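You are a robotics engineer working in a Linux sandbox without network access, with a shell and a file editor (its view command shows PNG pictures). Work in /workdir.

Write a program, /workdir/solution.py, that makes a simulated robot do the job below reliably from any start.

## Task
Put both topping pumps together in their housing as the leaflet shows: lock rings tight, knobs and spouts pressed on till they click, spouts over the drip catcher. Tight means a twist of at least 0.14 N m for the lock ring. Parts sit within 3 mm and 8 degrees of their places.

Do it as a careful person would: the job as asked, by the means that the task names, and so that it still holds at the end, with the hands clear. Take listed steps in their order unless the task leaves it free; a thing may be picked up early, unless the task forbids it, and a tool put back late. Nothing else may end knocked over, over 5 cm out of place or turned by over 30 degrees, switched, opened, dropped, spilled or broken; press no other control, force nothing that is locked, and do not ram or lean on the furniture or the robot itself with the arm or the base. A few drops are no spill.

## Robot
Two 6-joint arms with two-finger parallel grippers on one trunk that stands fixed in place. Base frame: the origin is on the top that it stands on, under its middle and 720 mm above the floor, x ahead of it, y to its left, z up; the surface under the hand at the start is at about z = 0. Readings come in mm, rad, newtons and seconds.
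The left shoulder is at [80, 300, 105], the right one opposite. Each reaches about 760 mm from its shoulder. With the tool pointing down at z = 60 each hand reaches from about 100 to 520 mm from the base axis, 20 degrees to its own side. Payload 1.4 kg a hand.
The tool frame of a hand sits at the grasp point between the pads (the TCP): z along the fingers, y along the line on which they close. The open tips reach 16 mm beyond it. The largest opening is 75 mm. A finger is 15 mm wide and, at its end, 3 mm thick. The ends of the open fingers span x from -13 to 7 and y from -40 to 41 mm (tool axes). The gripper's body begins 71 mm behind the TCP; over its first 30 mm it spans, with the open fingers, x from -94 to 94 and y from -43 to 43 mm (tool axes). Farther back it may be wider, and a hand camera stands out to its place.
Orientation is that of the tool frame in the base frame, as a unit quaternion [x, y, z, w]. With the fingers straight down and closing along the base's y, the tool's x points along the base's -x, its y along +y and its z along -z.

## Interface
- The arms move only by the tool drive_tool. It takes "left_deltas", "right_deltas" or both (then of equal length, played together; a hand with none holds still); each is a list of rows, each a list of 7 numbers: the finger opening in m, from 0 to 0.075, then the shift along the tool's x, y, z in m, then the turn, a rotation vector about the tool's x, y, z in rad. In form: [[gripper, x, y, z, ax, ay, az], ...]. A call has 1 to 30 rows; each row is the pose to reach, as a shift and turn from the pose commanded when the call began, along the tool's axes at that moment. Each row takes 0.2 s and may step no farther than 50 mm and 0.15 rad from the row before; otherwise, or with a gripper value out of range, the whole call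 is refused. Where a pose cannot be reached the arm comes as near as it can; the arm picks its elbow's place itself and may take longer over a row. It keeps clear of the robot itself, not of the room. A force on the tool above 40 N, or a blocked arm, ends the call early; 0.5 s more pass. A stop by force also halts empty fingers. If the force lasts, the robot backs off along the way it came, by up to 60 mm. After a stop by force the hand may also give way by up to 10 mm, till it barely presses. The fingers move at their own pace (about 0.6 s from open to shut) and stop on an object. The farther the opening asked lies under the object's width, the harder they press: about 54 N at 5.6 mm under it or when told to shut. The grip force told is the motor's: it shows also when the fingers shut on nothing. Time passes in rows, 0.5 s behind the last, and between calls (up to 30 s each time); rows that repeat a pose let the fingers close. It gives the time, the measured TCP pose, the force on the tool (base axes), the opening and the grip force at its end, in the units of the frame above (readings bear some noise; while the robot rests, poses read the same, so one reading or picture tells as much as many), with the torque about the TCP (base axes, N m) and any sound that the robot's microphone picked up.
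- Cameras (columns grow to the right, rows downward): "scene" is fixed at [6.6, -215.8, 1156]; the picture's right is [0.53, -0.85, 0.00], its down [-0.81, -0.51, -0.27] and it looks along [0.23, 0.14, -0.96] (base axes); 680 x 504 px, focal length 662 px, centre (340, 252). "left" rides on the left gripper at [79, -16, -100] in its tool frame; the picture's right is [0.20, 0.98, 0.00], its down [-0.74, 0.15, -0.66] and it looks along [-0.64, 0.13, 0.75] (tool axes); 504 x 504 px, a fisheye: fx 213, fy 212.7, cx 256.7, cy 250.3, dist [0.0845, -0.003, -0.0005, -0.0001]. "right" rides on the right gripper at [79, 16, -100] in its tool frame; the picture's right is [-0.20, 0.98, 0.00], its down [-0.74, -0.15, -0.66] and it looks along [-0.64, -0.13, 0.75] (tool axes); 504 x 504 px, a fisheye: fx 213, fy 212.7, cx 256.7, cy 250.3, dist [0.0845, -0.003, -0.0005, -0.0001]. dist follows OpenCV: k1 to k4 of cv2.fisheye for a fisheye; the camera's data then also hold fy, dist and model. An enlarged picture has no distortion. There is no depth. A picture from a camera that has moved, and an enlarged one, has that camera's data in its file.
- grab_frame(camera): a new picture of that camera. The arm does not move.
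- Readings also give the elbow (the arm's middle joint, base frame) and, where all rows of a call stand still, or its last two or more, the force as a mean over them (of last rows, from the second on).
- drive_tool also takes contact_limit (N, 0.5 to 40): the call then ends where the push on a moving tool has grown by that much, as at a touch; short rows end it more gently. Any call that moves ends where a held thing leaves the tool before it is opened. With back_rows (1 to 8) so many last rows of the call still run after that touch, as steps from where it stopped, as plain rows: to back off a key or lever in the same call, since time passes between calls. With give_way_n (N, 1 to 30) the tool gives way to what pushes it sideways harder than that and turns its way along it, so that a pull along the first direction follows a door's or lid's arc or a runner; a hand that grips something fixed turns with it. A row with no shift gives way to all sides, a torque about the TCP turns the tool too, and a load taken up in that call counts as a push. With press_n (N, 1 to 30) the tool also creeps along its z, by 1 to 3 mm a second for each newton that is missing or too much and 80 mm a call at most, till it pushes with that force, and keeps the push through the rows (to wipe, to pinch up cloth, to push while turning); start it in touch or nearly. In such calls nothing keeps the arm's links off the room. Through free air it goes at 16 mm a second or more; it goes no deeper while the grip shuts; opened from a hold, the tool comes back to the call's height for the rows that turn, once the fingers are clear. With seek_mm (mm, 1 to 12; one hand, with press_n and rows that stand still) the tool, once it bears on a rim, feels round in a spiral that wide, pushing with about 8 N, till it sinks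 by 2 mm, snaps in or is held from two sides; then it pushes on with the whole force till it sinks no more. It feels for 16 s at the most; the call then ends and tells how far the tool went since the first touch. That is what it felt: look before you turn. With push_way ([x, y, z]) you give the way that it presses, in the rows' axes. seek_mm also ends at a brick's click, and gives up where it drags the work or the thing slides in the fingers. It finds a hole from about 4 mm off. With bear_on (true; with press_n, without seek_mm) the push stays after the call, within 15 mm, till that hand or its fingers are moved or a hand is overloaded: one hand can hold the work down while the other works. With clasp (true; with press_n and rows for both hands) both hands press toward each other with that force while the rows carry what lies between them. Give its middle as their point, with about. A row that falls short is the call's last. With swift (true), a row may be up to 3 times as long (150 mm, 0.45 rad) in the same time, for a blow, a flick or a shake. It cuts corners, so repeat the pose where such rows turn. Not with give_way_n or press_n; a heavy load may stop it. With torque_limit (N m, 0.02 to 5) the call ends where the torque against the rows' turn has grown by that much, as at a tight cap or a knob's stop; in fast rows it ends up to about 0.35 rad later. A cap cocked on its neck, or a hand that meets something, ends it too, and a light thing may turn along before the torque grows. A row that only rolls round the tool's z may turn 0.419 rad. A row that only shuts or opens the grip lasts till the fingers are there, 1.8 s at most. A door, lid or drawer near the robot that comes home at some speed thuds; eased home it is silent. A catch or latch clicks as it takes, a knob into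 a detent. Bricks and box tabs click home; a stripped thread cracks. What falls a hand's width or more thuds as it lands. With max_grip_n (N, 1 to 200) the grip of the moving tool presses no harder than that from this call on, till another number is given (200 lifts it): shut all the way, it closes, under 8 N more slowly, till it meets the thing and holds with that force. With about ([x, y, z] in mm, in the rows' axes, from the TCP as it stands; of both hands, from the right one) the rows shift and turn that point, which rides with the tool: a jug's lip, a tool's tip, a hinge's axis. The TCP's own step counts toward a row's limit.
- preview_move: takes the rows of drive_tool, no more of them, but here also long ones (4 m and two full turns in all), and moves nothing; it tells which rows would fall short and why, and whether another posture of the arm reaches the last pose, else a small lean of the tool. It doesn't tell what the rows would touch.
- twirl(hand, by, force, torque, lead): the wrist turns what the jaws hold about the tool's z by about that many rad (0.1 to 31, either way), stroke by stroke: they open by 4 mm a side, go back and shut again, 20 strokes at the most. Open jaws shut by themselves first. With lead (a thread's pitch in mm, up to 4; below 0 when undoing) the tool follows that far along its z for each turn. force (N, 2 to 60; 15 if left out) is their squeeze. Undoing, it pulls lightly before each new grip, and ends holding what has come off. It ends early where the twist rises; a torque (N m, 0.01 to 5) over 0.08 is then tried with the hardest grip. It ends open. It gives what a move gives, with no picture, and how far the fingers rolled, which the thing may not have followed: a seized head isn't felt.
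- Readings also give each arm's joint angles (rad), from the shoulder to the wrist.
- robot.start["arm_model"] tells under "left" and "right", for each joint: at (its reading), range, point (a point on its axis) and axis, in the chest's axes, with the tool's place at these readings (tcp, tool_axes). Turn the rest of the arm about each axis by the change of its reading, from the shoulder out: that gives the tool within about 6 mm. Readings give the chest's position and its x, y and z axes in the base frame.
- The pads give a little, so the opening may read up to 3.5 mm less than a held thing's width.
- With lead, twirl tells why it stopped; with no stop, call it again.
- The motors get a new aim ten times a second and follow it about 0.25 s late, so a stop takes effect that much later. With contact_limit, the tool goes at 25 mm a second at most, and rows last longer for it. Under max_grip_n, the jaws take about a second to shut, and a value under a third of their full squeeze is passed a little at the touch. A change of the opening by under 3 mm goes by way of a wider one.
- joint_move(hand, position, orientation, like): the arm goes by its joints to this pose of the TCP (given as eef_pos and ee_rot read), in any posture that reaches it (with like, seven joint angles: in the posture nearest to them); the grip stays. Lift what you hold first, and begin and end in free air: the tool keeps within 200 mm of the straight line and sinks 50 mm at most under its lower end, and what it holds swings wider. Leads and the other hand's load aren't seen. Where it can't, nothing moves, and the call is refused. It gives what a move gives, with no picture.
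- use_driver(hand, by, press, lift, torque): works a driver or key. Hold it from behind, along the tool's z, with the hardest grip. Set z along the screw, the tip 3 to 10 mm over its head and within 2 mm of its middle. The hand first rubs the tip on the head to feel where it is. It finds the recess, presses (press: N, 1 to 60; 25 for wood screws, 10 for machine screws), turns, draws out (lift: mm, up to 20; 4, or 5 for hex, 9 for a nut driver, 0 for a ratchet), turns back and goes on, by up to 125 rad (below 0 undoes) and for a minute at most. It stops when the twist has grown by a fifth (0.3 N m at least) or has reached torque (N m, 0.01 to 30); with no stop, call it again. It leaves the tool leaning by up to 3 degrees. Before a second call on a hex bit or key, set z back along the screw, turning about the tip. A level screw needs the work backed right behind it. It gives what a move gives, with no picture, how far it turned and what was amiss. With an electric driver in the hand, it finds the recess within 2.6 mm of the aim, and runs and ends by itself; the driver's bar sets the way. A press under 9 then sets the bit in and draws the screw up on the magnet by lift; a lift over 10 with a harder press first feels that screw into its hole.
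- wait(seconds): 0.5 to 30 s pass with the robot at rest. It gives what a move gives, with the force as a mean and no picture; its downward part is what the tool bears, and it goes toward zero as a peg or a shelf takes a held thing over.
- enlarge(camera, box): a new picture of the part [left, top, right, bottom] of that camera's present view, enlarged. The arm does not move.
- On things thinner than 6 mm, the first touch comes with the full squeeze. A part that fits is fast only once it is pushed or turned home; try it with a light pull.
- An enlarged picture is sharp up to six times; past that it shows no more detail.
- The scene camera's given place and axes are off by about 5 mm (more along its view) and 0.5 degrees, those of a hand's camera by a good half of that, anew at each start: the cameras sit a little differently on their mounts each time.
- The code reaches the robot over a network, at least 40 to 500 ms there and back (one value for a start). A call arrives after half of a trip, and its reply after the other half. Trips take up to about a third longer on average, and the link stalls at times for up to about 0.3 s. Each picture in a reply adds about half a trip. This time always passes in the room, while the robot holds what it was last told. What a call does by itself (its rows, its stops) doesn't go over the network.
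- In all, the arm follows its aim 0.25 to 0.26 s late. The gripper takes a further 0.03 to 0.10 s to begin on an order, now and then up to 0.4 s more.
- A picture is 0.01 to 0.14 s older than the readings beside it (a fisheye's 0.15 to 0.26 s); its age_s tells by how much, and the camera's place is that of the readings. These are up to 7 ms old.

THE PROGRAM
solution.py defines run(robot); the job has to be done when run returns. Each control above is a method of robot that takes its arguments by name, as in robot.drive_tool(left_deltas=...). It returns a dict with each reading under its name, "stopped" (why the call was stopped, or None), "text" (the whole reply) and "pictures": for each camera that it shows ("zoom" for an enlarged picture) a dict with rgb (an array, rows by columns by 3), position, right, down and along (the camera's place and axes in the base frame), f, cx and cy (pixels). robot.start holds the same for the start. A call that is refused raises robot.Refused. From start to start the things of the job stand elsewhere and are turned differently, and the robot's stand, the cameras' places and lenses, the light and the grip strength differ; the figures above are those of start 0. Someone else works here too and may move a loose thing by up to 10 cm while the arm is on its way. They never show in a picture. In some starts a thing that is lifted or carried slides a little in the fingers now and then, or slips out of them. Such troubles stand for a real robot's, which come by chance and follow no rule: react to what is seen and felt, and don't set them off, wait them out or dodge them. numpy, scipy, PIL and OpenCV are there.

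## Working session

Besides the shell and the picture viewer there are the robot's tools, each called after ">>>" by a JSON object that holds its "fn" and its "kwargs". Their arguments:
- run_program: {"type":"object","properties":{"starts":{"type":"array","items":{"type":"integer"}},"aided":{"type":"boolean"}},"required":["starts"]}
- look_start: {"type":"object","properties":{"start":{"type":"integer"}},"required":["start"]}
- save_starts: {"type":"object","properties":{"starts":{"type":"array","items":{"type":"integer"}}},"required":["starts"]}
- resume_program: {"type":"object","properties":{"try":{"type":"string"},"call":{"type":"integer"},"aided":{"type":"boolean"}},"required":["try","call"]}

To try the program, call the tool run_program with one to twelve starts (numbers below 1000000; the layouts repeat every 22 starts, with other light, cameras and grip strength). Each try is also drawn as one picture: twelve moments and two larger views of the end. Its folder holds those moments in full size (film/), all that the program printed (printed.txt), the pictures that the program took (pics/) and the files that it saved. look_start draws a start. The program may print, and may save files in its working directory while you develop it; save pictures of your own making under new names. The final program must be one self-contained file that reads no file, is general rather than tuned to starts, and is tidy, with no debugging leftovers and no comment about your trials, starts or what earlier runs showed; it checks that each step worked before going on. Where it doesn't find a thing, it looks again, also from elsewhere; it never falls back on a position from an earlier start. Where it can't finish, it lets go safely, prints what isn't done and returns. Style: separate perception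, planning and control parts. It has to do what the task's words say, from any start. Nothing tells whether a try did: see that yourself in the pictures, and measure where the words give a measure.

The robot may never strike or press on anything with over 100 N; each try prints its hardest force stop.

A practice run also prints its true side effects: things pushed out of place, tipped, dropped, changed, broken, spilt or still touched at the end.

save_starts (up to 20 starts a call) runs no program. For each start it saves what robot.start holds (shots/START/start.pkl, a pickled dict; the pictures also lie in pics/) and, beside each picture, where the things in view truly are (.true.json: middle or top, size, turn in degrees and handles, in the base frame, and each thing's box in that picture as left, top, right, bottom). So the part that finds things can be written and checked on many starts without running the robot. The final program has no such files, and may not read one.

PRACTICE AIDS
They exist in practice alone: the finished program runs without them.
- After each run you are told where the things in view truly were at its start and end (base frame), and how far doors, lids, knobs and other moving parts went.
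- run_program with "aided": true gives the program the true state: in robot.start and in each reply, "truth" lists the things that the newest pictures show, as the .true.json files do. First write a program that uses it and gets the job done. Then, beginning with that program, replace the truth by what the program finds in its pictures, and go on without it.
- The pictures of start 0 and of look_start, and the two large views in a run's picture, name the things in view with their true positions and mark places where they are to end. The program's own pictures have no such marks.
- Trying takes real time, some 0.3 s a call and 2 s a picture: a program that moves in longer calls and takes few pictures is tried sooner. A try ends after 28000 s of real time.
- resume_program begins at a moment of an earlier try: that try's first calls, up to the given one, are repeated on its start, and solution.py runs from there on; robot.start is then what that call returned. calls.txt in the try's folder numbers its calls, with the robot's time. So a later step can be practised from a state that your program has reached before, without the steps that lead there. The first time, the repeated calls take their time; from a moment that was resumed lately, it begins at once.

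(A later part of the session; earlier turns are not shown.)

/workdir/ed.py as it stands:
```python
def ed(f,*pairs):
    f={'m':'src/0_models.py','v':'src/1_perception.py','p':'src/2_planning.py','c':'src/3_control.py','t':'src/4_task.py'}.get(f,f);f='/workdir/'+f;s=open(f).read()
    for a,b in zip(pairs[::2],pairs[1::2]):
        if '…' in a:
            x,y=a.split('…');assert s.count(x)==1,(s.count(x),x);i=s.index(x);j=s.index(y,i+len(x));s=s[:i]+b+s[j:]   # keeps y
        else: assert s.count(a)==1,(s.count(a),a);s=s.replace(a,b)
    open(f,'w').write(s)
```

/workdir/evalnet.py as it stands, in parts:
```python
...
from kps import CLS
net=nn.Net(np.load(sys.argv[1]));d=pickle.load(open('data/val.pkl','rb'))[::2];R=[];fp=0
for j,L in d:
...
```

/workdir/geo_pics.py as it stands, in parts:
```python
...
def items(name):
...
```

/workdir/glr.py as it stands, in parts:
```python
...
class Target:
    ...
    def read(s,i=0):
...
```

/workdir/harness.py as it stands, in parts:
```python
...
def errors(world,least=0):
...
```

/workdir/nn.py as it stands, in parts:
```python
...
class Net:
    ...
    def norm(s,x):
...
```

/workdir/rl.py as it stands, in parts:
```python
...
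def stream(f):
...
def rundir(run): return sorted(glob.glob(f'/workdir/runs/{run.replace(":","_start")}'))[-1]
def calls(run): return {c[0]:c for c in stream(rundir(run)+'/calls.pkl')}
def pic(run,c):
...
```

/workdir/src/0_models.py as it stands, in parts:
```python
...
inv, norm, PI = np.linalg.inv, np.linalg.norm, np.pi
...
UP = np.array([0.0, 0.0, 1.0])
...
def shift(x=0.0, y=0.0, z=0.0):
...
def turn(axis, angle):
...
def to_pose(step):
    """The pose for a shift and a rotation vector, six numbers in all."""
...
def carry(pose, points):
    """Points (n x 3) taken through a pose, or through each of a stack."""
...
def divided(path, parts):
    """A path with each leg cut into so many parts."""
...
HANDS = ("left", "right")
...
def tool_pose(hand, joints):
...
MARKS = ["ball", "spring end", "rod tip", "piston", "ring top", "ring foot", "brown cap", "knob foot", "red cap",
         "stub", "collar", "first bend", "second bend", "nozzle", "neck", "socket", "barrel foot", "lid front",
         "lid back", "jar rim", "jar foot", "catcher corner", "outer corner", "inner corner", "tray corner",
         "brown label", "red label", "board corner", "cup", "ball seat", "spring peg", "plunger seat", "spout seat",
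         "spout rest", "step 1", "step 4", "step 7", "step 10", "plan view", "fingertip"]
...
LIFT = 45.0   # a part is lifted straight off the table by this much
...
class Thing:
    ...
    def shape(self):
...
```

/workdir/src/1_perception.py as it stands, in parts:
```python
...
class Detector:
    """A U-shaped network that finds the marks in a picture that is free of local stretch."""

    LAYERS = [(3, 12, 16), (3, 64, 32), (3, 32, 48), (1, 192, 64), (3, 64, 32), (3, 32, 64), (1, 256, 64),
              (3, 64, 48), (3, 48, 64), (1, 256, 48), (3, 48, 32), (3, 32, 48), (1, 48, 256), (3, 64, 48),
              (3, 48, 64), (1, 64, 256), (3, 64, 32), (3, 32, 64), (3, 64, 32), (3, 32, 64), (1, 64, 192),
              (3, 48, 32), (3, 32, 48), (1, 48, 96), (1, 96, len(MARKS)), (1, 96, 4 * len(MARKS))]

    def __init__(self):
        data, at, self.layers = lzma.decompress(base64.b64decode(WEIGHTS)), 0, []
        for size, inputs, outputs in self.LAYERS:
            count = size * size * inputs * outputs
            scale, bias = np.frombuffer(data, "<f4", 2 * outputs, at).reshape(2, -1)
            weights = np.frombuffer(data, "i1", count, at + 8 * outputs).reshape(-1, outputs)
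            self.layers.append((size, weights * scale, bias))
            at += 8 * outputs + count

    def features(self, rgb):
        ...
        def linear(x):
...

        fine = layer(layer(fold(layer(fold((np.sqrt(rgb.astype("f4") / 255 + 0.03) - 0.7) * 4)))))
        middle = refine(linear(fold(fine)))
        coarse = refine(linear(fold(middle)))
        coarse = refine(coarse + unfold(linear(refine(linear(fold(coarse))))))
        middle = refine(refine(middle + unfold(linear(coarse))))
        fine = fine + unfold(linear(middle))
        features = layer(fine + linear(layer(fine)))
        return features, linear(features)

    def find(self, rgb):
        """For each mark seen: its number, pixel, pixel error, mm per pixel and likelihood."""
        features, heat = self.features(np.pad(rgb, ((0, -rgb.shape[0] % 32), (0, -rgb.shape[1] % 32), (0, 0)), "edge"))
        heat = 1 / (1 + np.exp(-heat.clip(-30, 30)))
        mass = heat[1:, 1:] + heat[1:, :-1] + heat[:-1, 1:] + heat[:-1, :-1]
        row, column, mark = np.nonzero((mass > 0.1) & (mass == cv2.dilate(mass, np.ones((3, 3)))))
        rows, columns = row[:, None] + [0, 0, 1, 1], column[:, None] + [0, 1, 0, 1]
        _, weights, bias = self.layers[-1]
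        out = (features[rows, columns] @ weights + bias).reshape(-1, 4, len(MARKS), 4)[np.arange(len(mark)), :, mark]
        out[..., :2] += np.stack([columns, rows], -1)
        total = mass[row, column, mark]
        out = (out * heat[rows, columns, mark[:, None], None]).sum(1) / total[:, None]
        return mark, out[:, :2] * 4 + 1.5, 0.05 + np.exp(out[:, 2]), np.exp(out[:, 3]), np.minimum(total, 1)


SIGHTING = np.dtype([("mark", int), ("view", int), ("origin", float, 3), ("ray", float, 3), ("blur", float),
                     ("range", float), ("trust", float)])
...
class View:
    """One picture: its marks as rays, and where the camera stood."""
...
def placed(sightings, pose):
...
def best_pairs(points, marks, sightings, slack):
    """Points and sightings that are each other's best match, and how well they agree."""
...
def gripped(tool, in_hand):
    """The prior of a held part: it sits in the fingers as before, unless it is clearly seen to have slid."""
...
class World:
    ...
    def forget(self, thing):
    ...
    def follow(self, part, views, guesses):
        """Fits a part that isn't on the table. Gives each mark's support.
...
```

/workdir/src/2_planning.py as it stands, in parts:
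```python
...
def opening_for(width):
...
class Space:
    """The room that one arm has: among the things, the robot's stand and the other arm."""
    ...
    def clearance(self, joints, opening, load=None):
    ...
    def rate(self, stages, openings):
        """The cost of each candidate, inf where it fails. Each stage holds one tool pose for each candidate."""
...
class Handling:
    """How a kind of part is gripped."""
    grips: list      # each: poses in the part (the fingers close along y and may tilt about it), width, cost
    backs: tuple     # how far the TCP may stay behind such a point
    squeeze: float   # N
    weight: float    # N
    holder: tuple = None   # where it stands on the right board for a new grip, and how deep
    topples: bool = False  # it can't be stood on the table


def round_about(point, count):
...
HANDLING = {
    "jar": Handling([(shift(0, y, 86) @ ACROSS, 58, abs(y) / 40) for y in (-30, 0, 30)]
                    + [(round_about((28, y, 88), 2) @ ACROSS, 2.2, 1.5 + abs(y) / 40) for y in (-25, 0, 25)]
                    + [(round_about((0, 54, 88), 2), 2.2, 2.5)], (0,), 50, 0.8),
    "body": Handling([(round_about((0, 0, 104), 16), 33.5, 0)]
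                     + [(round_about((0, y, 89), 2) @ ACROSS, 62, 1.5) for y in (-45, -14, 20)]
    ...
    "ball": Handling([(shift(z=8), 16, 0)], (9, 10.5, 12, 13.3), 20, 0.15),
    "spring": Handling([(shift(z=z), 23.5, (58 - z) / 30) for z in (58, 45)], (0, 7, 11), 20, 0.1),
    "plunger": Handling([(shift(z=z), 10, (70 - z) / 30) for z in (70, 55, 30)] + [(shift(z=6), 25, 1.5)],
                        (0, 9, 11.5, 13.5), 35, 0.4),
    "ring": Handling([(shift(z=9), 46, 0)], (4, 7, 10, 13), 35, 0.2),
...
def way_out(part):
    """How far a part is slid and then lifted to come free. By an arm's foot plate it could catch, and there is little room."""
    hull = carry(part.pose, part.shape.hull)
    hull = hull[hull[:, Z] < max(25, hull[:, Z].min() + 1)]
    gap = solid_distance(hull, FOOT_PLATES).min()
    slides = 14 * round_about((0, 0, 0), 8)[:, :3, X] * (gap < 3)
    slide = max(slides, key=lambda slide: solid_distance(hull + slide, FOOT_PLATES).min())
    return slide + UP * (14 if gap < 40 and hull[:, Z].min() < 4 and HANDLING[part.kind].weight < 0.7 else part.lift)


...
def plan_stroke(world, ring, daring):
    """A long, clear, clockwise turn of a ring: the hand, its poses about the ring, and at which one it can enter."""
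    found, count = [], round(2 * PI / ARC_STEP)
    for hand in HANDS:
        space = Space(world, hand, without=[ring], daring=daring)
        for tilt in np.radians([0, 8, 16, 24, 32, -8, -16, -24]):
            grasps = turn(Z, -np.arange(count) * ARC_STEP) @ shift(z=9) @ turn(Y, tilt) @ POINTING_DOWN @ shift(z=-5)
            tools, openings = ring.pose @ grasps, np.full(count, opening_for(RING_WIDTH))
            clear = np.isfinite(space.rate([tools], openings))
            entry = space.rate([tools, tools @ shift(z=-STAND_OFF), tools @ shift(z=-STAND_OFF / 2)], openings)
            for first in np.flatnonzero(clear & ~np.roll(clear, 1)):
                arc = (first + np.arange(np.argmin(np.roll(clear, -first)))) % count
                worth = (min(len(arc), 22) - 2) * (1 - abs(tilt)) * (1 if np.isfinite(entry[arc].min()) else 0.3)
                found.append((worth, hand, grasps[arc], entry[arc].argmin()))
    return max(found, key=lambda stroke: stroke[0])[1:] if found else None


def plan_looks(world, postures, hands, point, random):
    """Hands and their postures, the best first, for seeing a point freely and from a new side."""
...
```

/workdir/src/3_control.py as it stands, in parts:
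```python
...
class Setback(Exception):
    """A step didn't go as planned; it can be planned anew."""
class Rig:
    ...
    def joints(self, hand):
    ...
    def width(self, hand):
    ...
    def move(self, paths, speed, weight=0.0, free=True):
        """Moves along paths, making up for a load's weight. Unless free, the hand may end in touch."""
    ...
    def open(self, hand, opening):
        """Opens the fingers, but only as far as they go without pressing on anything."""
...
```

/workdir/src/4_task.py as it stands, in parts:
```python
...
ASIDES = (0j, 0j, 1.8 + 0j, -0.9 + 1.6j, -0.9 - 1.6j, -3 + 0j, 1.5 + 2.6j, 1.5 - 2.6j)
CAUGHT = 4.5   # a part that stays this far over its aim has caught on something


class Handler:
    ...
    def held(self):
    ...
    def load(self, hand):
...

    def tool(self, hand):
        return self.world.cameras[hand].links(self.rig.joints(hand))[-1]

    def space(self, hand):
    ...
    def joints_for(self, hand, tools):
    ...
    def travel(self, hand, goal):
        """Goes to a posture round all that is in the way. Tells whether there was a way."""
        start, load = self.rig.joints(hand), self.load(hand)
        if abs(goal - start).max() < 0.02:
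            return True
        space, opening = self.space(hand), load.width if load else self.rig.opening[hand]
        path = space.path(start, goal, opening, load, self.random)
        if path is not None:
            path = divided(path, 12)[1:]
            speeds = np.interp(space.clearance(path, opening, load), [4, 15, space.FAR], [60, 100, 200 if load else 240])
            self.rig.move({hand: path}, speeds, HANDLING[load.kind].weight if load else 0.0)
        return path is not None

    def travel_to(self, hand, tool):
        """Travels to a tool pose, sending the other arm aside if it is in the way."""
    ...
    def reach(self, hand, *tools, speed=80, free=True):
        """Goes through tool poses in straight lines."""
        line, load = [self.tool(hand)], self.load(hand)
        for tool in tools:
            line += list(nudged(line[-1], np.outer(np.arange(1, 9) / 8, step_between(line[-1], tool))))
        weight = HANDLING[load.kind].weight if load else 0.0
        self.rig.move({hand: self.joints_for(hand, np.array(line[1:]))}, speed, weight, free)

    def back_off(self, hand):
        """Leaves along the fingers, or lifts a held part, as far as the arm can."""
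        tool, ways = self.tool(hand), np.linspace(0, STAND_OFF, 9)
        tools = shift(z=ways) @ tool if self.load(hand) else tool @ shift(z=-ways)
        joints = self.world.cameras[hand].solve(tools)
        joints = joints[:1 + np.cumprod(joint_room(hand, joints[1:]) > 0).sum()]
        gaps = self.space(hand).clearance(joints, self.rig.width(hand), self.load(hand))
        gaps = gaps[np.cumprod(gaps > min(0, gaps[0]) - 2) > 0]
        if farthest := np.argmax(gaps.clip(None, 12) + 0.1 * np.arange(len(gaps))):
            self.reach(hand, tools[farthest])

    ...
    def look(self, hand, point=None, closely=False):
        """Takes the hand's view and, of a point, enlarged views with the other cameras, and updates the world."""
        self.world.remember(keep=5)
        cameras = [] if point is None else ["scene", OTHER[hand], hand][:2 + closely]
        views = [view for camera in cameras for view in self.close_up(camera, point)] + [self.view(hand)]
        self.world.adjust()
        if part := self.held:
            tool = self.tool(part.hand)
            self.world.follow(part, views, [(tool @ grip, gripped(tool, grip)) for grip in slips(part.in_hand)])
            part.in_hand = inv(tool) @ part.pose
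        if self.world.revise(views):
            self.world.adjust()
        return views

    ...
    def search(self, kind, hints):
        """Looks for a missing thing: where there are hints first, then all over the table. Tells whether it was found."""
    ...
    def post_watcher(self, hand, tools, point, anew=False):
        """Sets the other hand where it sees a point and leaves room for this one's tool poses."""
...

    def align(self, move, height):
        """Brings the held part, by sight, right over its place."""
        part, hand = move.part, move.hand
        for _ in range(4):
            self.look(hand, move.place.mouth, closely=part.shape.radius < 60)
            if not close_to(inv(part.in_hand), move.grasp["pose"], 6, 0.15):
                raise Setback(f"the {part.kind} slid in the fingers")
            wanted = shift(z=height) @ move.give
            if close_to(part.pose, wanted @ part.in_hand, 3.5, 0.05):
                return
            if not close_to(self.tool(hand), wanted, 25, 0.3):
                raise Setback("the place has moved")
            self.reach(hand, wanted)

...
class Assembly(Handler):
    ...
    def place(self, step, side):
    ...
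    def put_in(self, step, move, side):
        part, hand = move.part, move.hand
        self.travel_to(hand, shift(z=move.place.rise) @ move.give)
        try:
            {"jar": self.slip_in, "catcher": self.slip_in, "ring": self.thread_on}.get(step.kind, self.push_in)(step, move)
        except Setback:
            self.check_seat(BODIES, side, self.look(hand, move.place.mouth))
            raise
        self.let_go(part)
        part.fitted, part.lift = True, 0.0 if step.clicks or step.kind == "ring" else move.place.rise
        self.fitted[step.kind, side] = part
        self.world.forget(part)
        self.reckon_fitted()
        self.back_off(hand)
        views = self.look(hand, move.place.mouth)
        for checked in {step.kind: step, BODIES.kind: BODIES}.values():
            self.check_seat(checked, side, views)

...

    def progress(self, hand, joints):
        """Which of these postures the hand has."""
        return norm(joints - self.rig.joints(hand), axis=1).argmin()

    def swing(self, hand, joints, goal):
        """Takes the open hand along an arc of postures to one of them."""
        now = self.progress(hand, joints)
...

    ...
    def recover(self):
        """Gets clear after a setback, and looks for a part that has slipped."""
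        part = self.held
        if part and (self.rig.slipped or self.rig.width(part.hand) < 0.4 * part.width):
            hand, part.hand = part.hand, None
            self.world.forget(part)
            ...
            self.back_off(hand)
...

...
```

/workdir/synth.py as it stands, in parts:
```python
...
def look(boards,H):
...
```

```bash
cd /workdir; sed -n 1,30p src/0_models.py; grep -n "class Thing" -A22 src/0_models.py; grep -n "def close_to" -A8 src/0_models.py; cat build.py; sed -n 141,150p harness.py
```

```text
"""Puts two topping pumps together in their housing.

The file has five parts:
  MODELS      rigid motions, the arms' kinematics and the shapes of the things
  PERCEPTION  a small network finds marks (corners, tips, mouths) in each picture; one adjustment over
              all pictures places the things and calibrates the cameras and the arms
  PLANNING    grasps, set-downs for a new grip, and paths that keep clear of everything
  CONTROL     the calls to the robot
  TASK        the leaflet's steps, each one checked before the next
The network's weights stand at the end. Lengths are in mm and angles in rad.
"""
import base64
import heapq
import lzma
from dataclasses import dataclass, field, replace
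from functools import cache

import cv2
import numpy as np
from scipy.linalg import block_diag
from scipy.spatial.transform import Rotation

# ======================================================================================================
# MODELS
# ======================================================================================================

inv, norm, PI = np.linalg.inv, np.linalg.norm, np.pi
X, Y, Z = 0, 1, 2
UP = np.array([0.0, 0.0, 1.0])

290:class Thing:
291-    kind: str
292-    pose: np.ndarray
293-    since: int = 0               # the first picture that shows it where it is now
294-    belief: tuple = None         # (pose, spread): what is known of its place without pictures
295-    fitted: bool = False         # it has been put into the housing
296-    hand: str = None             # the hand that holds it
297-    in_hand: np.ndarray = None   # its pose in that hand's tool frame
298-    width: float = 0.0           # between the fingers that hold it
299-    lift: float = LIFT           # how far it must rise to come free
300-    screwed: float = 0.0         # how far a ring has been turned on
301-    failed_takes: tuple = ()     # the tool poses at which the fingers didn't get hold of it
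302-    failed_grasps: tuple = ()    # those, in its own frame, with which it didn't go into its place
303-    stopovers: tuple = ()        # the places where it is planned to get a new grip
304-
305-    @property
306-    def shape(self):
307-        return SHAPES[self.kind]
308-
309-    @property
310-    def middle(self):
311-        return self.pose[:3, :3] @ self.shape.middle + self.pose[:3, 3]
312-
75:def close_to(pose, other, distance, angle):
76-    step = step_between(pose, other)
77-    return norm(step[:3]) < distance and norm(step[3:]) < angle
78-
79-
80-def carry(pose, points):
81-    """Points (n x 3) taken through a pose, or through each of a stack."""
82-    return points @ np.swapaxes(pose[..., :3, :3], -1, -2) + pose[..., None, :3, 3]
83-
"build.py [weights.npy] -> sol.py (whole program)"
import sys,glob,lzma,base64,os,numpy as np,textwrap
if len(sys.argv)>1:
    import nn
    out=b'';P=nn.split(np.load(sys.argv[1]));del P[24];k=float(sys.argv[2]) if len(sys.argv)>2 else 7
    for i,(w,b) in enumerate(P):
        fine=k*(5 if i in(0,23,24,25) else 2.5 if i in(1,2,3,20,21,22) else 1);s=np.maximum(np.sqrt((w*w).mean(0))/fine,abs(w).max(0)/127).astype('<f4')+1e-12
        out+=s.tobytes()+b.astype('<f4').tobytes()+np.round(w/s).astype('i1').tobytes()
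    t=base64.b64encode(lzma.compress(out,filters=[dict(id=lzma.FILTER_LZMA2,preset=9,lc=0,lp=0,pb=0,dict_size=1<<20)])).decode()
    open('/workdir/weights.txt','w').write('# The detector\'s weights, layer by layer: scales and biases as floats, then the weights as bytes.\nWEIGHTS = """\n'+'\n'.join(t[i:i+120] for i in range(0,len(t),120))+'\n"""\n')
s=''.join(open(f).read() for f in sorted(glob.glob('/workdir/src/*.py')))+open('/workdir/weights.txt').read()
open('/workdir/sol.py','w').write(s);print('sol.py',len(s))
        if CFG.get('until')!='survey': job.recover();job.persist('hands',job.clear_hands)
    except Exception: traceback.print_exc(file=LOG)
    job.world.remember();log('END cpu',time.process_time(),len(job.fitted));print('done',len(job.done),'fitted',len(job.fitted),'missing',job.world.missing())
```

```bash
cd /workdir; cat > e.py <<'EOF'
from ed import ed
ed('v',
'    def find(self, rgb):…\n\nSIGHTING','''    def find(self, rgb):
        """For each mark seen: its number, pixel, pixel error, mm per pixel and likelihood."""
        rgb = np.pad(rgb, ((0, -rgb.shape[0] % 32), (0, -rgb.shape[1] % 32), (0, 0)), "edge")
        passes = {k: [np.rot90(result, -k) for result in self.features(np.rot90(rgb, k))] for k in self.QUARTER_TURNS}
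        heat = np.ascontiguousarray(sum(heat for _, heat in passes.values()) / len(passes))
        mass = heat[1:, 1:] + heat[1:, :-1] + heat[:-1, 1:] + heat[:-1, :-1]
        row, column, mark = np.nonzero((mass > 0.08) & (mass == cv2.dilate(mass, np.ones((3, 3)))))
        rows, columns, total = row[:, None] + [0, 0, 1, 1], column[:, None] + [0, 1, 0, 1], mass[row, column, mark]
        _, weights, bias = self.layers[-1]
        found = np.zeros((len(mark), 4))
        for k, (features, heat) in passes.items():
            out = (features[rows, columns] @ weights + bias).reshape(-1, 4, len(MARKS), 4)[np.arange(len(mark)), :, mark]
            out[..., :2] = out[..., :2] @ turn(Z, k * PI / 2)[:2, :2].T + np.stack([columns, rows], -1)
            found += (out * heat[rows, columns, mark[:, None], None]).sum(1) / (len(passes) * total[:, None])
        return mark, found[:, :2] * 4 + 1.5, 0.05 + np.exp(found[:, 2]), np.exp(found[:, 3]), np.minimum(total, 1)
''',
"        return features, linear(features)\n","        return features, 1 / (1 + np.exp(-linear(features).clip(-30, 30)))\n",
"(1, 96, 4 * len(MARKS))]\n","(1, 96, 4 * len(MARKS))]\n    QUARTER_TURNS = (0, 1, 2, 3)   # each picture is read in these turns, and the results are averaged\n",
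'def slips(in_hand):…\n\nclass SceneCamera','''def slips(tool, in_hand):
    """A part's pose in the fingers, and those into which it may have pivoted, rolled or sunk between the pads."""
    axes = [np.eye(3)[Y]] + [axis for axis in in_hand[:3, Y:3].T if abs(axis[Y]) < 0.3]
    turns = [0 * UP] + [angle * axis for axis in axes for angle in (0.25, -0.25, 0.5, -0.5, 0.8, -0.8)]
    sunk = [np.r_[-depth * tool[Z, :3] * [1, 0, 1], 0, 0, 0] for depth in (12, 24)]
    return shift(z=8) @ to_pose(np.vstack([np.c_[np.zeros((len(turns), 3)), turns], sunk])) @ shift(z=-8) @ in_hand
''')
ed('m',"    lift: float = LIFT ","    evidence: float = 0.0        # how many of its marks the last look showed in that hand\n    lift: float = LIFT ",
"import lzma\n","import lzma\nfrom contextlib import suppress\n")
ed('p',"* (gap < 3)","* (gap < 20)",
"    topples: bool = False  # it can't be stood on the table\n","    topples: bool = False  # it can't be stood on the table\n    slender: bool = False  # it can slide far in the fingers without that being felt\n",
"(0, 7, 11), 20, 0.1),","(0, 7, 11), 20, 0.1, slender=True),",
"(0, 9, 11.5, 13.5), 35, 0.4),","(0, 9, 11.5, 13.5), 35, 0.4, slender=True),")
ed('t',
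"""        if path is not None:
            path = divided(path, 12)[1:]…    def travel_to""","""        if path is None:
            return False
        path = divided(path, 12)
        speeds = np.interp(space.clearance(path[1:], opening, load), [4, 15, space.FAR], [60, 100, 200 if load else 240])
        try:
            self.rig.move({hand: path[1:]}, speeds, self.weight(hand))
        except Setback:
            if not self.rig.slipped:
                self.turn_back(hand, path)
            raise
        return True

    def turn_back(self, hand, path):
        \"\"\"Goes a little way back along a path on which something stopped the hand, and looks what is there.\"\"\"
        spot, behind = self.tool(hand)[:3, 3], path[:max(1, self.progress(hand, path))][::-1]
        near = norm(tool_pose(hand, behind)[:, :3, 3] - spot, axis=1) < 50
        if load := self.load(hand):
            load.failed_grasps += (inv(load.in_hand),)
        self.rig.move({hand: behind[:1 + np.cumprod(near).sum()]}, 60, self.weight(hand))
        self.look(hand, spot)

    def progress(self, hand, joints):
        \"\"\"Which of these postures the hand has.\"\"\"
        return norm(joints - self.rig.joints(hand), axis=1).argmin()

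""",
"""    def progress(self, hand, joints):
        \"\"\"Which of these postures the hand has.\"\"\"
        return norm(joints - self.rig.joints(hand), axis=1).argmin()

    def swing""","    def swing",
"""    def tool(self, hand):""","""    def weight(self, hand):
        return HANDLING[self.held.kind].weight if self.load(hand) else 0.0

    def tool(self, hand):""",
"        line, load = [self.tool(hand)], self.load(hand)\n","        line = [self.tool(hand)]\n",
"""        weight = HANDLING[load.kind].weight if load else 0.0
        self.rig.move({hand: self.joints_for(hand, np.array(line[1:]))}, speed, weight, free)
""","""        self.rig.move({hand: self.joints_for(hand, np.array(line[1:]))}, speed, self.weight(hand), free)
""",
"    def back_off(self, hand):","    def back_off(self, hand, lifting=True):",
"tools = shift(z=ways) @ tool if self.load(hand) else","tools = shift(z=ways) @ tool if lifting and self.load(hand) else",
"""            self.world.follow(part, views, [(tool @ grip, gripped(tool, grip)) for grip in slips(part.in_hand)])
""","""            guesses = [(tool @ grip, gripped(tool, grip)) for grip in slips(tool, part.in_hand)]
            part.evidence = self.world.follow(part, views, guesses).sum()
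""",
"""        part, hand = move.part, move.hand
        for _ in range(4):
            self.look(hand, move.place.mouth, closely=part.shape.radius < 60)
""","""        part, hand = move.part, move.hand
        for _ in range(4):
            self.look_at_load(move)
""",
"    def align(self, move, height):","""    def look_at_load(self, move):
        \"\"\"Looks at the held part over its place. A slender one must be seen, from another side if need be.\"\"\"
        part, hand = move.part, move.hand
        for attempt in range(3):
            if attempt:
                self.post_watcher(hand, [move.give, self.tool(hand)], move.place.mouth, anew=True)
            self.look(hand, move.place.mouth, closely=part.shape.radius < 60)
            if part.evidence > 0.3 or not (HANDLING[part.kind].slender and move.place.base):
                return
        part.failed_grasps += 2 * (inv(part.in_hand),)
        self.back_off(hand)
        raise Setback(f"the {part.kind} isn't seen in the fingers")

    def align(self, move, height):""",
"wanted, 25, 0.3):","wanted, 25 + HEADROOM / 2, 0.3):",
"CAUGHT = 4.5   # a part that stays this far over its aim has caught on something","CAUGHT = 4.5      # a part that stays this far over its aim has caught on something\nHEADROOM = 20.0   # a small part arrives this much higher, as it may have sunk in the fingers on the way",
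"""        self.travel_to(hand, shift(z=move.place.rise) @ move.give)
        try:""","""        arrivals = shift(z=move.place.rise + np.array([0, HEADROOM * (part.shape.radius < 60)])) @ move.give
        costs = Space(self.world, hand).rate([arrivals], np.full(2, part.width))
        self.travel_to(hand, arrivals[np.argmin(costs - [0, 0.8])])
        try:""",
"""        part = self.held
        if part and (self.rig.slipped…    def put_aside""","""        for hand in HANDS:
            for lifting in (True, False):
                with suppress(Setback):
                    if Space(self.world, hand).clearance(self.rig.joints(hand)[None], self.rig.width(hand))[0] < 8:
                        self.back_off(hand, lifting)
                    break
        part = self.held
        if part and (self.rig.slipped or self.rig.width(part.hand) < 0.4 * part.width):
            hand, part.hand, self.rig.slipped = part.hand, None, False
            self.world.forget(part)
            self.back_off(hand)
            self.rig.open(hand, opening_for(part.width))
            self.search(part.kind, [part.middle * [1, 1, 0.1]])

""")
EOF
grep -n "slipped" src/*.py
```

```text
src/3_control.py:19:        self.sounds, self.slipped = [], False                    # since the last grip
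src/3_control.py:65:            self.slipped |= "left the tool" in str(stopped)
src/3_control.py:114:        self.opening[hand], self.slipped, self.sounds = 0.0, False, []
src/4_task.py:623:        """Gets clear after a setback, and looks for a part that has slipped."""
src/4_task.py:625:        if part and (self.rig.slipped or self.rig.width(part.hand) < 0.4 * part.width):
```

```bash
cd /workdir; python3 - <<'EOF'
s=open('e.py').read()
i=s.index('"""        part = self.held\n        if part and (self.rig.slipped…')
s=s[:i]+'''"""    def recover(self):…    def put_aside""","""    def recover(self):
        \\"\\"\\"Gets the hands clear after a setback.\\"\\"\\"
        for hand in HANDS:
            for lifting in (True, False):
                self.check_load()
                if Space(self.world, hand).clearance(self.rig.joints(hand)[None], self.rig.width(hand))[0] < 8:
                    with suppress(Setback):
                        self.back_off(hand, lifting)
        self.check_load()

    def check_load(self):
        \\"\\"\\"Looks for the held part if it has slipped out of the fingers.\\"\\"\\"
        part = self.held
        if part and (self.rig.slipped or self.rig.width(part.hand) < 0.4 * part.width):
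            hand, part.hand, self.rig.slipped = part.hand, None, False
            self.world.forget(part)
            self.rig.open(hand, opening_for(part.width))
            self.back_off(hand)
            self.search(part.kind, [self.tool(hand)[:3, 3] * [1, 1, 0.1]])

""")
ed('harness.py',"    if 'patience' in CFG:","    Detector.QUARTER_TURNS=CFG.get('turns',(0,1,2,3))\\n    if 'patience' in CFG:",
"errors(s.world,3))","errors(s.world,3),f'ev {s.held.evidence:.1f}' if s.held else '')")
'''
open('e.py','w').write(s)
EOF
python3 e.py && python3 build.py ema_b.npy; cat > t_tmp.py <<'EOF'
from rl import *
import sol,time
from sol import *
C=calls('023:139');V={v['call']:v for v in stream(rundir('023:139')+'/views.pkl')};det=Detector()
for T in [(0,),(1,),(0,2),(0,1),(0,1,2,3)]:
    Detector.QUARTER_TURNS=T;E=[];s=0;t=time.process_time()
    for n in list(V)[40:400:18]:
        v=V[n];seen=placed(View(0,'',pic('',C[n]),det,None,None).seen,v['pose'])
        for k,P,h,f in v['things']:
            pts=carry(P,SHAPES[k].marks);i,j,ag=best_pairs(pts,SHAPES[k].mark_ids,seen,1.5);s+=ag@seen['trust'][j];g=seen['trust'][j]>.3
            E+=list(norm(np.cross(pts[i]-seen['origin'][j],seen['ray'][j]),axis=1)[g])
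    print(T,len(E),np.median(E).round(3),round(s,1),round((time.process_time()-t)/20,3))
EOF
python3 t_tmp.py
```

```text
sol.py 521085
(0,) 196 0.62 125.4 0.112
(1,) 209 0.909 126.3 0.117
(0, 2) 199 0.615 126.5 0.178
(0, 1) 211 0.671 128.3 0.177
(0, 1, 2, 3) 199 0.628 127.6 0.353
```

```bash
cd /workdir; cat > t_tmp.py <<'EOF'
from rl import *
import sol,time
from sol import *
d=pickle.load(open('data/val.pkl','rb'))[::8];det=Detector()
for T in [(0,),(1,),(2,),(0,2),(0,1),(0,1,2,3)]:
    Detector.QUARTER_TURNS=T;E=[];Z_=[]
    for j,L in d:
        m,p,e,s,t=det.find(cv2.imdecode(np.frombuffer(j,'u1'),1)[...,::-1])
        for l in L[(L[:,4]>0)&(abs(L[:,1:3]-96)<88).all(1)]:
            g=np.flatnonzero((m==l[0])&(t>.2));x=norm(p[g]-l[1:3],axis=1)
            if len(g) and x.min()<5: E.append(x.min());Z_.append(e[g[x.argmin()]])
    print(T,len(E),np.median(E).round(3),np.median(Z_).round(3))
EOF
python3 t_tmp.py; tail -1 synth.log; tail -2 train5.log; tail -1 label.log
```

```text
(0,) 757 0.998 0.557
(1,) 735 0.93 0.557
(2,) 751 0.98 0.559
(0, 2) 780 0.849 0.557
(0, 1) 765 0.856 0.557
(0, 1, 2, 3) 781 0.785 0.557
8 375.0105321407318
300s it 250 heat 2.206 err 1.156 scale 0.151 aux 1.443 gn 298.3 w 315
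leaflet [ 589. -144.   -0.] 0.14 {'bro': 0.34, 'red': 0.05} 023:143 1116 views 1779 crops 25599 labels
```

```bash
cd /workdir; cat stub.py; cat sol.py stub.py > solution.py; echo '{"patience":8,"skip":1,"turns":[0,1]}' > cfg.json
```

```text
import os,sys
os.environ['OPENBLAS_NUM_THREADS']='1'
sys.path.insert(0,'/workdir')
from harness import run
```

>>> {"fn": "run_program", "kwargs": {"starts": [157,160,163,164,167,168,169,171], "aided": true}}

```text
start 157: the program ran to its end; ended at 1125 s after 793 calls; force stops 0; side effects: none; picture: runs/024_start157/film.png
truly, at the start (base frame, mm): pump housing middle [253.0, -175.0, 41.0], turned -90.0 degrees; drip catcher middle [185.0, -627.0, 10.0], turned -44.0 degrees; pump jar middle [316.0, 143.0, 58.0], turned 94.0 degrees; pump body middle [363.0, 22.0, 65.0], turned -90.0 degrees; valve ball middle [311.0, 241.0, 8.0], turned 100.0 degrees; return spring middle [115.0, -58.0, 35.0], turned 83.0 degrees; plunger middle [396.0, -157.0, 42.0], turned -41.0 degrees; pump jar middle [363.0, -472.0, 58.0], turned -90.0 degrees; pump body middle [363.0, -372.0, 65.0], turned -90.0 degrees; valve ball middle [375.0, -558.0, 8.0], turned 83.0 degrees; return spring middle [403.0, -619.0, 35.0], turned 121.0 degrees; plunger middle [250.0, -365.0, 50.0], turned -146.0 degrees; lock ring middle [403.0, -62.0, 13.0], turned -19.0 degrees; spout middle [161.0, 179.0, 11.0], turned -53.0 degrees; lock ring middle [-13.0, -153.0, 9.0], turned 86.0 degrees; pump knob middle [58.0, -461.0, 13.0], turned -163.0 degrees
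truly, at the end (base frame, mm): pump housing middle [253.0, -175.0, 41.0], turned -90.0 degrees; drip catcher middle [185.0, -175.0, 19.0], turned 90.0 degrees; pump jar middle [287.0, -124.0, 62.0], turned 90.0 degrees; pump body middle [287.0, -125.0, 83.0], turned -90.0 degrees; plunger middle [301.0, -227.0, 146.0], turned -118.0 degrees; pump jar middle [286.0, -227.0, 62.0], turned -91.0 degrees; pump body middle [285.0, -227.0, 83.0], turned -91.0 degrees; plunger middle [304.0, -125.0, 146.0], turned -72.0 degrees; lock ring middle [301.0, -228.0, 137.0], turned 0.0 degrees; pump knob middle [304.0, -125.0, 191.0], turned -4.0 degrees; spout middle [217.0, -125.0, 144.0], turned -89.0 degrees; lock ring middle [303.0, -125.0, 137.0], turned 86.0 degrees; pump knob middle [301.0, -227.0, 191.0], turned -27.0 degrees; spout middle [216.0, -226.0, 145.0], turned -91.0 degrees; teal drying board middle [288.0, -420.0, 23.0], turned -90.0 degrees
jar: the fingers didn't get round the jar
spout: the spout wasn't seen where it had been
catcher: it didn't go in
catcher: the fingers didn't get round the catcher
done 17 fitted 17 missing []

start 160: the program ran to its end; ended at 1258 s after 705 calls; force stops 0; side effects: none; picture: runs/024_start160/film.png
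truly, at the start (base frame, mm): pump housing middle [303.0, -225.0, 41.0], turned -90.0 degrees; drip catcher middle [222.0, -738.0, 10.0], turned 30.0 degrees; pump jar middle [413.0, 72.0, 58.0], turned -90.0 degrees; pump body middle [413.0, -28.0, 65.0], turned -90.0 degrees; valve ball middle [304.0, -13.0, 16.0], turned 41.0 degrees; return spring middle [145.0, -102.0, 35.0], turned 8.0 degrees; plunger middle [93.0, -27.0, 42.0], turned 109.0 degrees; pump jar middle [474.0, -551.0, 58.0], turned 59.0 degrees; pump body middle [413.0, -422.0, 65.0], turned -90.0 degrees; valve ball middle [341.0, -557.0, 16.0], turned 106.0 degrees; return spring middle [350.0, -617.0, 35.0], turned 159.0 degrees; plunger middle [145.0, -381.0, 42.0], turned -177.0 degrees; lock ring middle [347.0, 189.0, 9.0], turned 47.0 degrees; pump knob middle [454.0, -178.0, 13.0], turned 31.0 degrees; spout middle [221.0, 59.0, 14.0], turned 55.0 degrees; lock ring middle [259.0, -459.0, 17.0], turned 128.0 degrees
truly, at the end (base frame, mm): pump housing middle [303.0, -225.0, 41.0], turned -90.0 degrees; drip catcher middle [236.0, -226.0, 19.0], turned 90.0 degrees; pump jar middle [335.0, -173.0, 62.0], turned -90.0 degrees; pump body middle [335.0, -173.0, 83.0], turned -89.0 degrees; plunger middle [354.0, -278.0, 146.0], turned 34.0 degrees; pump jar middle [337.0, -278.0, 62.0], turned 90.0 degrees; pump body middle [337.0, -278.0, 83.0], turned -90.0 degrees; plunger middle [352.0, -173.0, 146.0], turned -57.0 degrees; lock ring middle [351.0, -173.0, 137.0], turned 19.0 degrees; pump knob middle [352.0, -173.0, 191.0], turned -29.0 degrees; spout middle [266.0, -173.0, 145.0], turned -92.0 degrees; lock ring middle [353.0, -278.0, 137.0], turned 142.0 degrees; pump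 knob middle [354.0, -278.0, 191.0], turned -28.0 degrees; spout middle [268.0, -278.0, 145.0], turned -91.0 degrees; teal drying board middle [338.0, -470.0, 23.0], turned -90.0 degrees
done 17 fitted 17 missing []

start 163: the program ran to its end; ended at 1260 s after 718 calls; force stops 0; side effects: none; picture: runs/024_start163/film.png
truly, at the start (base frame, mm): pump housing middle [303.0, -225.0, 41.0], turned -90.0 degrees; drip catcher middle [278.0, -652.0, 10.0], turned -175.0 degrees; pump jar middle [413.0, 72.0, 58.0], turned -90.0 degrees; pump body middle [346.0, 190.0, 57.0], turned -81.0 degrees; valve ball middle [442.0, -130.0, 8.0], turned -124.0 degrees; return spring middle [243.0, 82.0, 43.0], turned 0.0 degrees; plunger middle [465.0, 204.0, 42.0], turned -16.0 degrees; pump jar middle [413.0, -522.0, 58.0], turned -90.0 degrees; pump body middle [373.0, -413.0, 65.0], turned 11.0 degrees; valve ball middle [158.0, -378.0, 8.0], turned 162.0 degrees; return spring middle [18.0, -465.0, 35.0], turned 177.0 degrees; plunger middle [485.0, -619.0, 42.0], turned 166.0 degrees; lock ring middle [384.0, -12.0, 17.0], turned 71.0 degrees; pump knob middle [532.0, 108.0, 13.0], turned 9.0 degrees; spout middle [133.0, -75.0, 8.0], turned 168.0 degrees; lock ring middle [59.0, -125.0, 9.0], turned -128.0 degrees
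truly, at the end (base frame, mm): pump housing middle [303.0, -225.0, 41.0], turned -90.0 degrees; drip catcher middle [235.0, -225.0, 19.0], turned 90.0 degrees; pump jar middle [337.0, -173.0, 62.0], turned -90.0 degrees; pump body middle [337.0, -173.0, 83.0], turned -89.0 degrees; plunger middle [353.0, -174.0, 146.0], turned -61.0 degrees; pump jar middle [336.0, -277.0, 62.0], turned -90.0 degrees; pump body middle [336.0, -277.0, 83.0], turned -89.0 degrees; plunger middle [352.0, -277.0, 146.0], turned -162.0 degrees; lock ring middle [352.0, -277.0, 137.0], turned 86.0 degrees; pump knob middle [353.0, -174.0, 191.0], turned 23.0 degrees; spout middle [267.0, -278.0, 145.0], turned -89.0 degrees; lock ring middle [353.0, -173.0, 137.0], turned -153.0 degrees; pump knob middle [352.0, -277.0, 191.0], turned 0.0 degrees; spout middle [268.0, -175.0, 145.0], turned -89.0 degrees; teal drying board middle [338.0, -470.0, 23.0], turned -90.0 degrees
done 17 fitted 17 missing []

start 164: the program ran to its end; ended at 1196 s after 855 calls; force stops 0; side effects: none; picture: runs/024_start164/film.png
truly, at the start (base frame, mm): pump housing middle [322.0, 75.0, 41.0], turned -90.0 degrees; drip catcher middle [324.0, -409.0, 10.0], turned -29.0 degrees; pump jar middle [450.0, 396.0, 58.0], turned -144.0 degrees; pump body middle [421.0, 264.0, 65.0], turned -91.0 degrees; valve ball middle [307.0, 473.0, 8.0], turned 95.0 degrees; return spring middle [305.0, 267.0, 43.0], turned -110.0 degrees; plunger middle [224.0, 466.0, 42.0], turned -30.0 degrees; pump jar middle [522.0, -277.0, 55.0], turned 49.0 degrees; pump body middle [334.0, -129.0, 65.0], turned -155.0 degrees; valve ball middle [189.0, -80.0, 8.0], turned 101.0 degrees; return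 spring middle [87.0, -55.0, 35.0], turned -27.0 degrees; plunger middle [479.0, -59.0, 42.0], turned -4.0 degrees; lock ring middle [152.0, 426.0, 9.0], turned 153.0 degrees; pump knob middle [158.0, 284.0, 13.0], turned -153.0 degrees; spout middle [280.0, 379.0, 16.0], turned -33.0 degrees; lock ring middle [145.0, 98.0, 9.0], turned 60.0 degrees
truly, at the end (base frame, mm): pump housing middle [322.0, 75.0, 41.0], turned -89.0 degrees; drip catcher middle [254.0, 75.0, 19.0], turned -90.0 degrees; pump jar middle [353.0, 126.0, 62.0], turned -89.0 degrees; pump body middle [353.0, 126.0, 83.0], turned -89.0 degrees; plunger middle [369.0, 126.0, 146.0], turned -75.0 degrees; pump jar middle [355.0, 23.0, 62.0], turned 90.0 degrees; pump body middle [355.0, 24.0, 83.0], turned -90.0 degrees; plunger middle [371.0, 24.0, 146.0], turned 25.0 degrees; lock ring middle [371.0, 24.0, 137.0], turned -133.0 degrees; pump knob middle [369.0, 126.0, 191.0], turned -18.0 degrees; spout middle [286.0, 24.0, 145.0], turned -91.0 degrees; lock ring middle [369.0, 126.0, 137.0], turned 61.0 degrees; pump knob middle [371.0, 24.0, 191.0], turned -89.0 degrees; spout middle [284.0, 125.0, 145.0], turned -89.0 degrees
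spring: the spring isn't seen in the fingers
spring: the spring isn't seen in the fingers
spring: the spring isn't seen in the fingers
plunger: the plunger wasn't seen where it had been
spout: the spout doesn't lie as planned
done 17 fitted 17 missing []

start 167: the program ran to its end; ended at 1452 s after 743 calls; force stops 0; side effects: none; picture: runs/024_start167/film.png
truly, at the start (base frame, mm): pump housing middle [306.0, -66.0, 41.0], turned -96.0 degrees; drip catcher middle [140.0, -557.0, 10.0], turned 149.0 degrees; pump jar middle [446.0, 294.0, 55.0], turned 14.0 degrees; pump body middle [-17.0, 140.0, 57.0], turned 49.0 degrees; valve ball middle [47.0, -94.0, 8.0], turned -86.0 degrees; return spring middle [90.0, 46.0, 35.0], turned -72.0 degrees; plunger middle [283.0, 155.0, 50.0], turned -65.0 degrees; pump jar middle [401.0, -426.0, 58.0], turned 108.0 degrees; pump body middle [363.0, -272.0, 65.0], turned -90.0 degrees; valve ball middle [318.0, -211.0, 16.0], turned 118.0 degrees; return spring middle [299.0, -389.0, 43.0], turned 0.0 degrees; plunger middle [132.0, -65.0, 42.0], turned 158.0 degrees; lock ring middle [343.0, 91.0, 17.0], turned -76.0 degrees; pump knob middle [255.0, 400.0, 13.0], turned 146.0 degrees; spout middle [251.0, 307.0, 12.0], turned 120.0 degrees; lock ring middle [245.0, -303.0, 17.0], turned 149.0 degrees
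truly, at the end (base frame, mm): pump housing middle [306.0, -66.0, 41.0], turned -96.0 degrees; drip catcher middle [239.0, -59.0, 19.0], turned -96.0 degrees; pump jar middle [345.0, -17.0, 62.0], turned -95.0 degrees; pump body middle [345.0, -17.0, 83.0], turned -95.0 degrees; plunger middle [361.0, -19.0, 146.0], turned 8.0 degrees; pump jar middle [335.0, -121.0, 62.0], turned 84.0 degrees; pump body middle [335.0, -121.0, 83.0], turned -96.0 degrees; plunger middle [351.0, -122.0, 146.0], turned 123.0 degrees; lock ring middle [361.0, -18.0, 137.0], turned -2.0 degrees; pump knob middle [361.0, -19.0, 191.0], turned 127.0 degrees; spout middle [266.0, -114.0, 145.0], turned -96.0 degrees; lock ring middle [351.0, -122.0, 137.0], turned 129.0 degrees; pump knob middle [351.0, -122.0, 191.0], turned -130.0 degrees; spout middle [276.0, -11.0, 145.0], turned -94.0 degrees
ball: there is no clear way
done 17 fitted 17 missing []

start 168: the program ran to its end; ended at 1241 s after 753 calls; force stops 0; side effects: none; picture: runs/024_start168/film.png
truly, at the start (base frame, mm): pump housing middle [298.0, 70.0, 41.0], turned 171.0 degrees; drip catcher middle [172.0, -400.0, 10.0], turned -179.0 degrees; pump jar middle [233.0, 494.0, 50.0], turned 64.0 degrees; pump body middle [413.0, 272.0, 65.0], turned -90.0 degrees; valve ball middle [149.0, 210.0, 8.0], turned 42.0 degrees; return spring middle [447.0, 46.0, 35.0], turned -122.0 degrees; plunger middle [295.0, 304.0, 50.0], turned 5.0 degrees; pump jar middle [531.0, -242.0, 50.0], turned 151.0 degrees; pump body middle [413.0, -122.0, 65.0], turned -90.0 degrees; valve ball middle [450.0, 148.0, 8.0], turned 81.0 degrees; return spring middle [145.0, 71.0, 35.0], turned 24.0 degrees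; plunger middle [455.0, -3.0, 42.0], turned -147.0 degrees; lock ring middle [489.0, 376.0, 14.0], turned 69.0 degrees; pump knob middle [126.0, 424.0, 13.0], turned -135.0 degrees; spout middle [246.0, 336.0, 16.0], turned 165.0 degrees; lock ring middle [296.0, -102.0, 17.0], turned 90.0 degrees
truly, at the end (base frame, mm): pump housing middle [298.0, 70.0, 41.0], turned 171.0 degrees; drip catcher middle [309.0, 136.0, 19.0], turned -9.0 degrees; pump jar middle [242.0, 45.0, 62.0], turned -9.0 degrees; pump body middle [242.0, 45.0, 83.0], turned 172.0 degrees; plunger middle [240.0, 29.0, 146.0], turned -34.0 degrees; pump jar middle [344.0, 29.0, 62.0], turned 171.0 degrees; pump body middle [344.0, 29.0, 83.0], turned 170.0 degrees; plunger middle [341.0, 13.0, 146.0], turned -141.0 degrees; lock ring middle [341.0, 13.0, 137.0], turned 28.0 degrees; pump knob middle [341.0, 13.0, 191.0], turned -175.0 degrees; spout middle [355.0, 97.0, 145.0], turned 171.0 degrees; lock ring middle [240.0, 29.0, 137.0], turned 52.0 degrees; pump knob middle [240.0, 29.0, 191.0], turned 138.0 degrees; spout middle [252.0, 113.0, 145.0], turned 172.0 degrees
jar: the jar wasn't seen where it had been
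done 17 fitted 17 missing []

start 169: the program ran to its end; ended at 2636 s after 1682 calls; force stops 0; side effects: none; picture: runs/024_start169/film.png
truly, at the start (base frame, mm): pump housing middle [382.0, 55.0, 41.0], turned -89.0 degrees; drip catcher middle [281.0, -330.0, 10.0], turned -6.0 degrees; pump jar middle [372.0, 464.0, 56.0], turned 25.0 degrees; pump body middle [254.0, 281.0, 65.0], turned -87.0 degrees; valve ball middle [238.0, 219.0, 16.0], turned 141.0 degrees; return spring middle [270.0, 433.0, 43.0], turned -35.0 degrees; plunger middle [229.0, 110.0, 42.0], turned 175.0 degrees; pump jar middle [451.0, -229.0, 58.0], turned -156.0 degrees; pump body middle [413.0, -122.0, 65.0], turned -90.0 degrees; return spring middle [65.0, -132.0, 35.0], turned 68.0 degrees; plunger middle [124.0, -40.0, 42.0], turned -132.0 degrees; lock ring middle [577.0, 410.0, 9.0], turned 105.0 degrees; pump knob middle [452.0, 192.0, 13.0], turned -172.0 degrees; spout middle [165.0, 467.0, 9.0], turned 115.0 degrees; lock ring middle [273.0, -204.0, 17.0], turned -79.0 degrees; pump knob middle [443.0, -387.0, 13.0], turned -52.0 degrees
truly, at the end (base frame, mm): pump housing middle [382.0, 54.0, 41.0], turned -89.0 degrees; drip catcher middle [314.0, 54.0, 19.0], turned -90.0 degrees; pump jar middle [413.0, 107.0, 62.0], turned -89.0 degrees; pump body middle [413.0, 106.0, 83.0], turned -89.0 degrees; return spring middle [211.0, 26.0, 35.0], turned -153.0 degrees; pump jar middle [416.0, 3.0, 62.0], turned -89.0 degrees; pump body middle [416.0, 3.0, 83.0], turned -88.0 degrees; return spring middle [107.0, 102.0, 35.0], turned 157.0 degrees; lock ring middle [432.0, 3.0, 137.0], turned 34.0 degrees; pump knob middle [190.0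, 82.0, 13.0], turned -101.0 degrees; spout middle [347.0, 1.0, 145.0], turned -88.0 degrees; lock ring middle [429.0, 107.0, 137.0], turned -45.0 degrees; pump knob middle [323.0, -121.0, 21.0], turned -3.0 degrees; spout middle [345.0, 105.0, 145.0], turned -88.0 degrees
spring: the spring isn't seen in the fingers
spring: the spring isn't seen in the fingers
spring: the spring isn't seen in the fingers
spring: the spring isn't seen in the fingers
spring: the spring isn't seen in the fingers
spring: the spring isn't seen in the fingers
GIVEUP spring
plunger: the plunger slid in the fingers
plunger: stopped in row 5 (left hand): the held thing left the tool; the commanded pose is now the measured one
ring: stopped in row 13 (left hand): the held thing left the tool; the commanded pose is now the measured one
ring: stopped in row 14 (left hand): the held thing left the tool; the commanded pose is now the measured one
ring: stopped in row 12 (left hand): the held thing left the tool; the commanded pose is now the measured one
ring: stopped in row 11 (right hand): the held thing left the tool; the commanded pose is now the measured one
ring: stopped in row 14 (right hand): the held thing left the tool; the commanded pose is now the measured one
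ring: stopped in row 14 (right hand): the held thing left the tool; the commanded pose is now the measured one
ring: stopped in row 14 (right hand): the held thing left the tool; the commanded pose is now the measured one
brown knob: it didn't click
brown knob: it didn't click
brown knob: it didn't click
brown knob: it didn't click
brown knob: it didn't click
brown knob: it didn't click
brown knob: it didn't click
GIVEUP brown knob
red knob: the red knob doesn't lie as planned
red knob: it didn't click
red knob: it didn't click
red knob: it didn't click
red knob: it didn't click
red knob: it didn't click
red knob: it didn't click
GIVEUP red knob
done 13 fitted 13 missing []

start 171: the program ran to its end; ended at 2068 s after 1354 calls; force stops 0; side effects: none; picture: runs/024_start171/film.png
truly, at the start (base frame, mm): pump housing middle [389.0, -39.0, 41.0], turned 87.0 degrees; drip catcher middle [359.0, -503.0, 10.0], turned 91.0 degrees; pump jar middle [471.0, 353.0, 56.0], turned -24.0 degrees; pump body middle [427.0, 173.0, 65.0], turned -91.0 degrees; valve ball middle [314.0, 288.0, 16.0], turned -179.0 degrees; return spring middle [-12.0, 242.0, 35.0], turned -148.0 degrees; plunger middle [343.0, 383.0, 42.0], turned 75.0 degrees; pump jar middle [412.0, -323.0, 58.0], turned -92.0 degrees; pump body middle [413.0, -222.0, 65.0], turned -90.0 degrees; valve ball middle [487.0, -388.0, 8.0], turned 132.0 degrees; return spring middle [61.0, -171.0, 35.0], turned -167.0 degrees; plunger middle [89.0, -83.0, 42.0], turned 169.0 degrees; lock ring middle [236.0, 0.0, 9.0], turned 44.0 degrees; pump knob middle [373.0, 318.0, 21.0], turned 160.0 degrees; spout middle [217.0, 357.0, 13.0], turned -151.0 degrees; lock ring middle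 [296.0, -202.0, 17.0], turned 90.0 degrees
truly, at the end (base frame, mm): pump housing middle [389.0, -39.0, 41.0], turned 87.0 degrees; drip catcher middle [170.0, -93.0, 10.0], turned -177.0 degrees; pump jar middle [358.0, 15.0, 62.0], turned -92.0 degrees; pump body middle [358.0, 15.0, 83.0], turned 88.0 degrees; plunger middle [342.0, 15.0, 146.0], turned 129.0 degrees; pump jar middle [353.0, -89.0, 62.0], turned -92.0 degrees; pump body middle [353.0, -90.0, 83.0], turned 88.0 degrees; plunger middle [336.0, -89.0, 146.0], turned 149.0 degrees; lock ring middle [342.0, 16.0, 137.0], turned 43.0 degrees; pump knob middle [336.0, -89.0, 191.0], turned -128.0 degrees; spout middle [421.0, -92.0, 145.0], turned 88.0 degrees; lock ring middle [337.0, -89.0, 137.0], turned 58.0 degrees; pump knob middle [342.0, 15.0, 191.0], turned -51.0 degrees; spout middle [426.0, 12.0, 145.0], turned 87.0 degrees
spring: the spring wasn't seen where it had been
spring: the spring isn't seen in the fingers
spring: the spring wasn't seen where it had been
spout: the spout wasn't seen where it had been
spout: the fingers missed the spout
catcher: it didn't go in
catcher: it didn't go in
catcher: it didn't go in
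catcher: it didn't go in
catcher: it didn't go in
catcher: it didn't go in
GIVEUP catcher
spout: the spout wasn't seen well
spout: the spout wasn't seen well
spout: the spout wasn't seen well
spout: the spout wasn't seen well
spout: the spout wasn't seen well
spout: the spout wasn't seen well
spout: the spout wasn't seen well
spout: the spout wasn't seen well
GIVEUP spout
done 16 fitted 16 missing []
```

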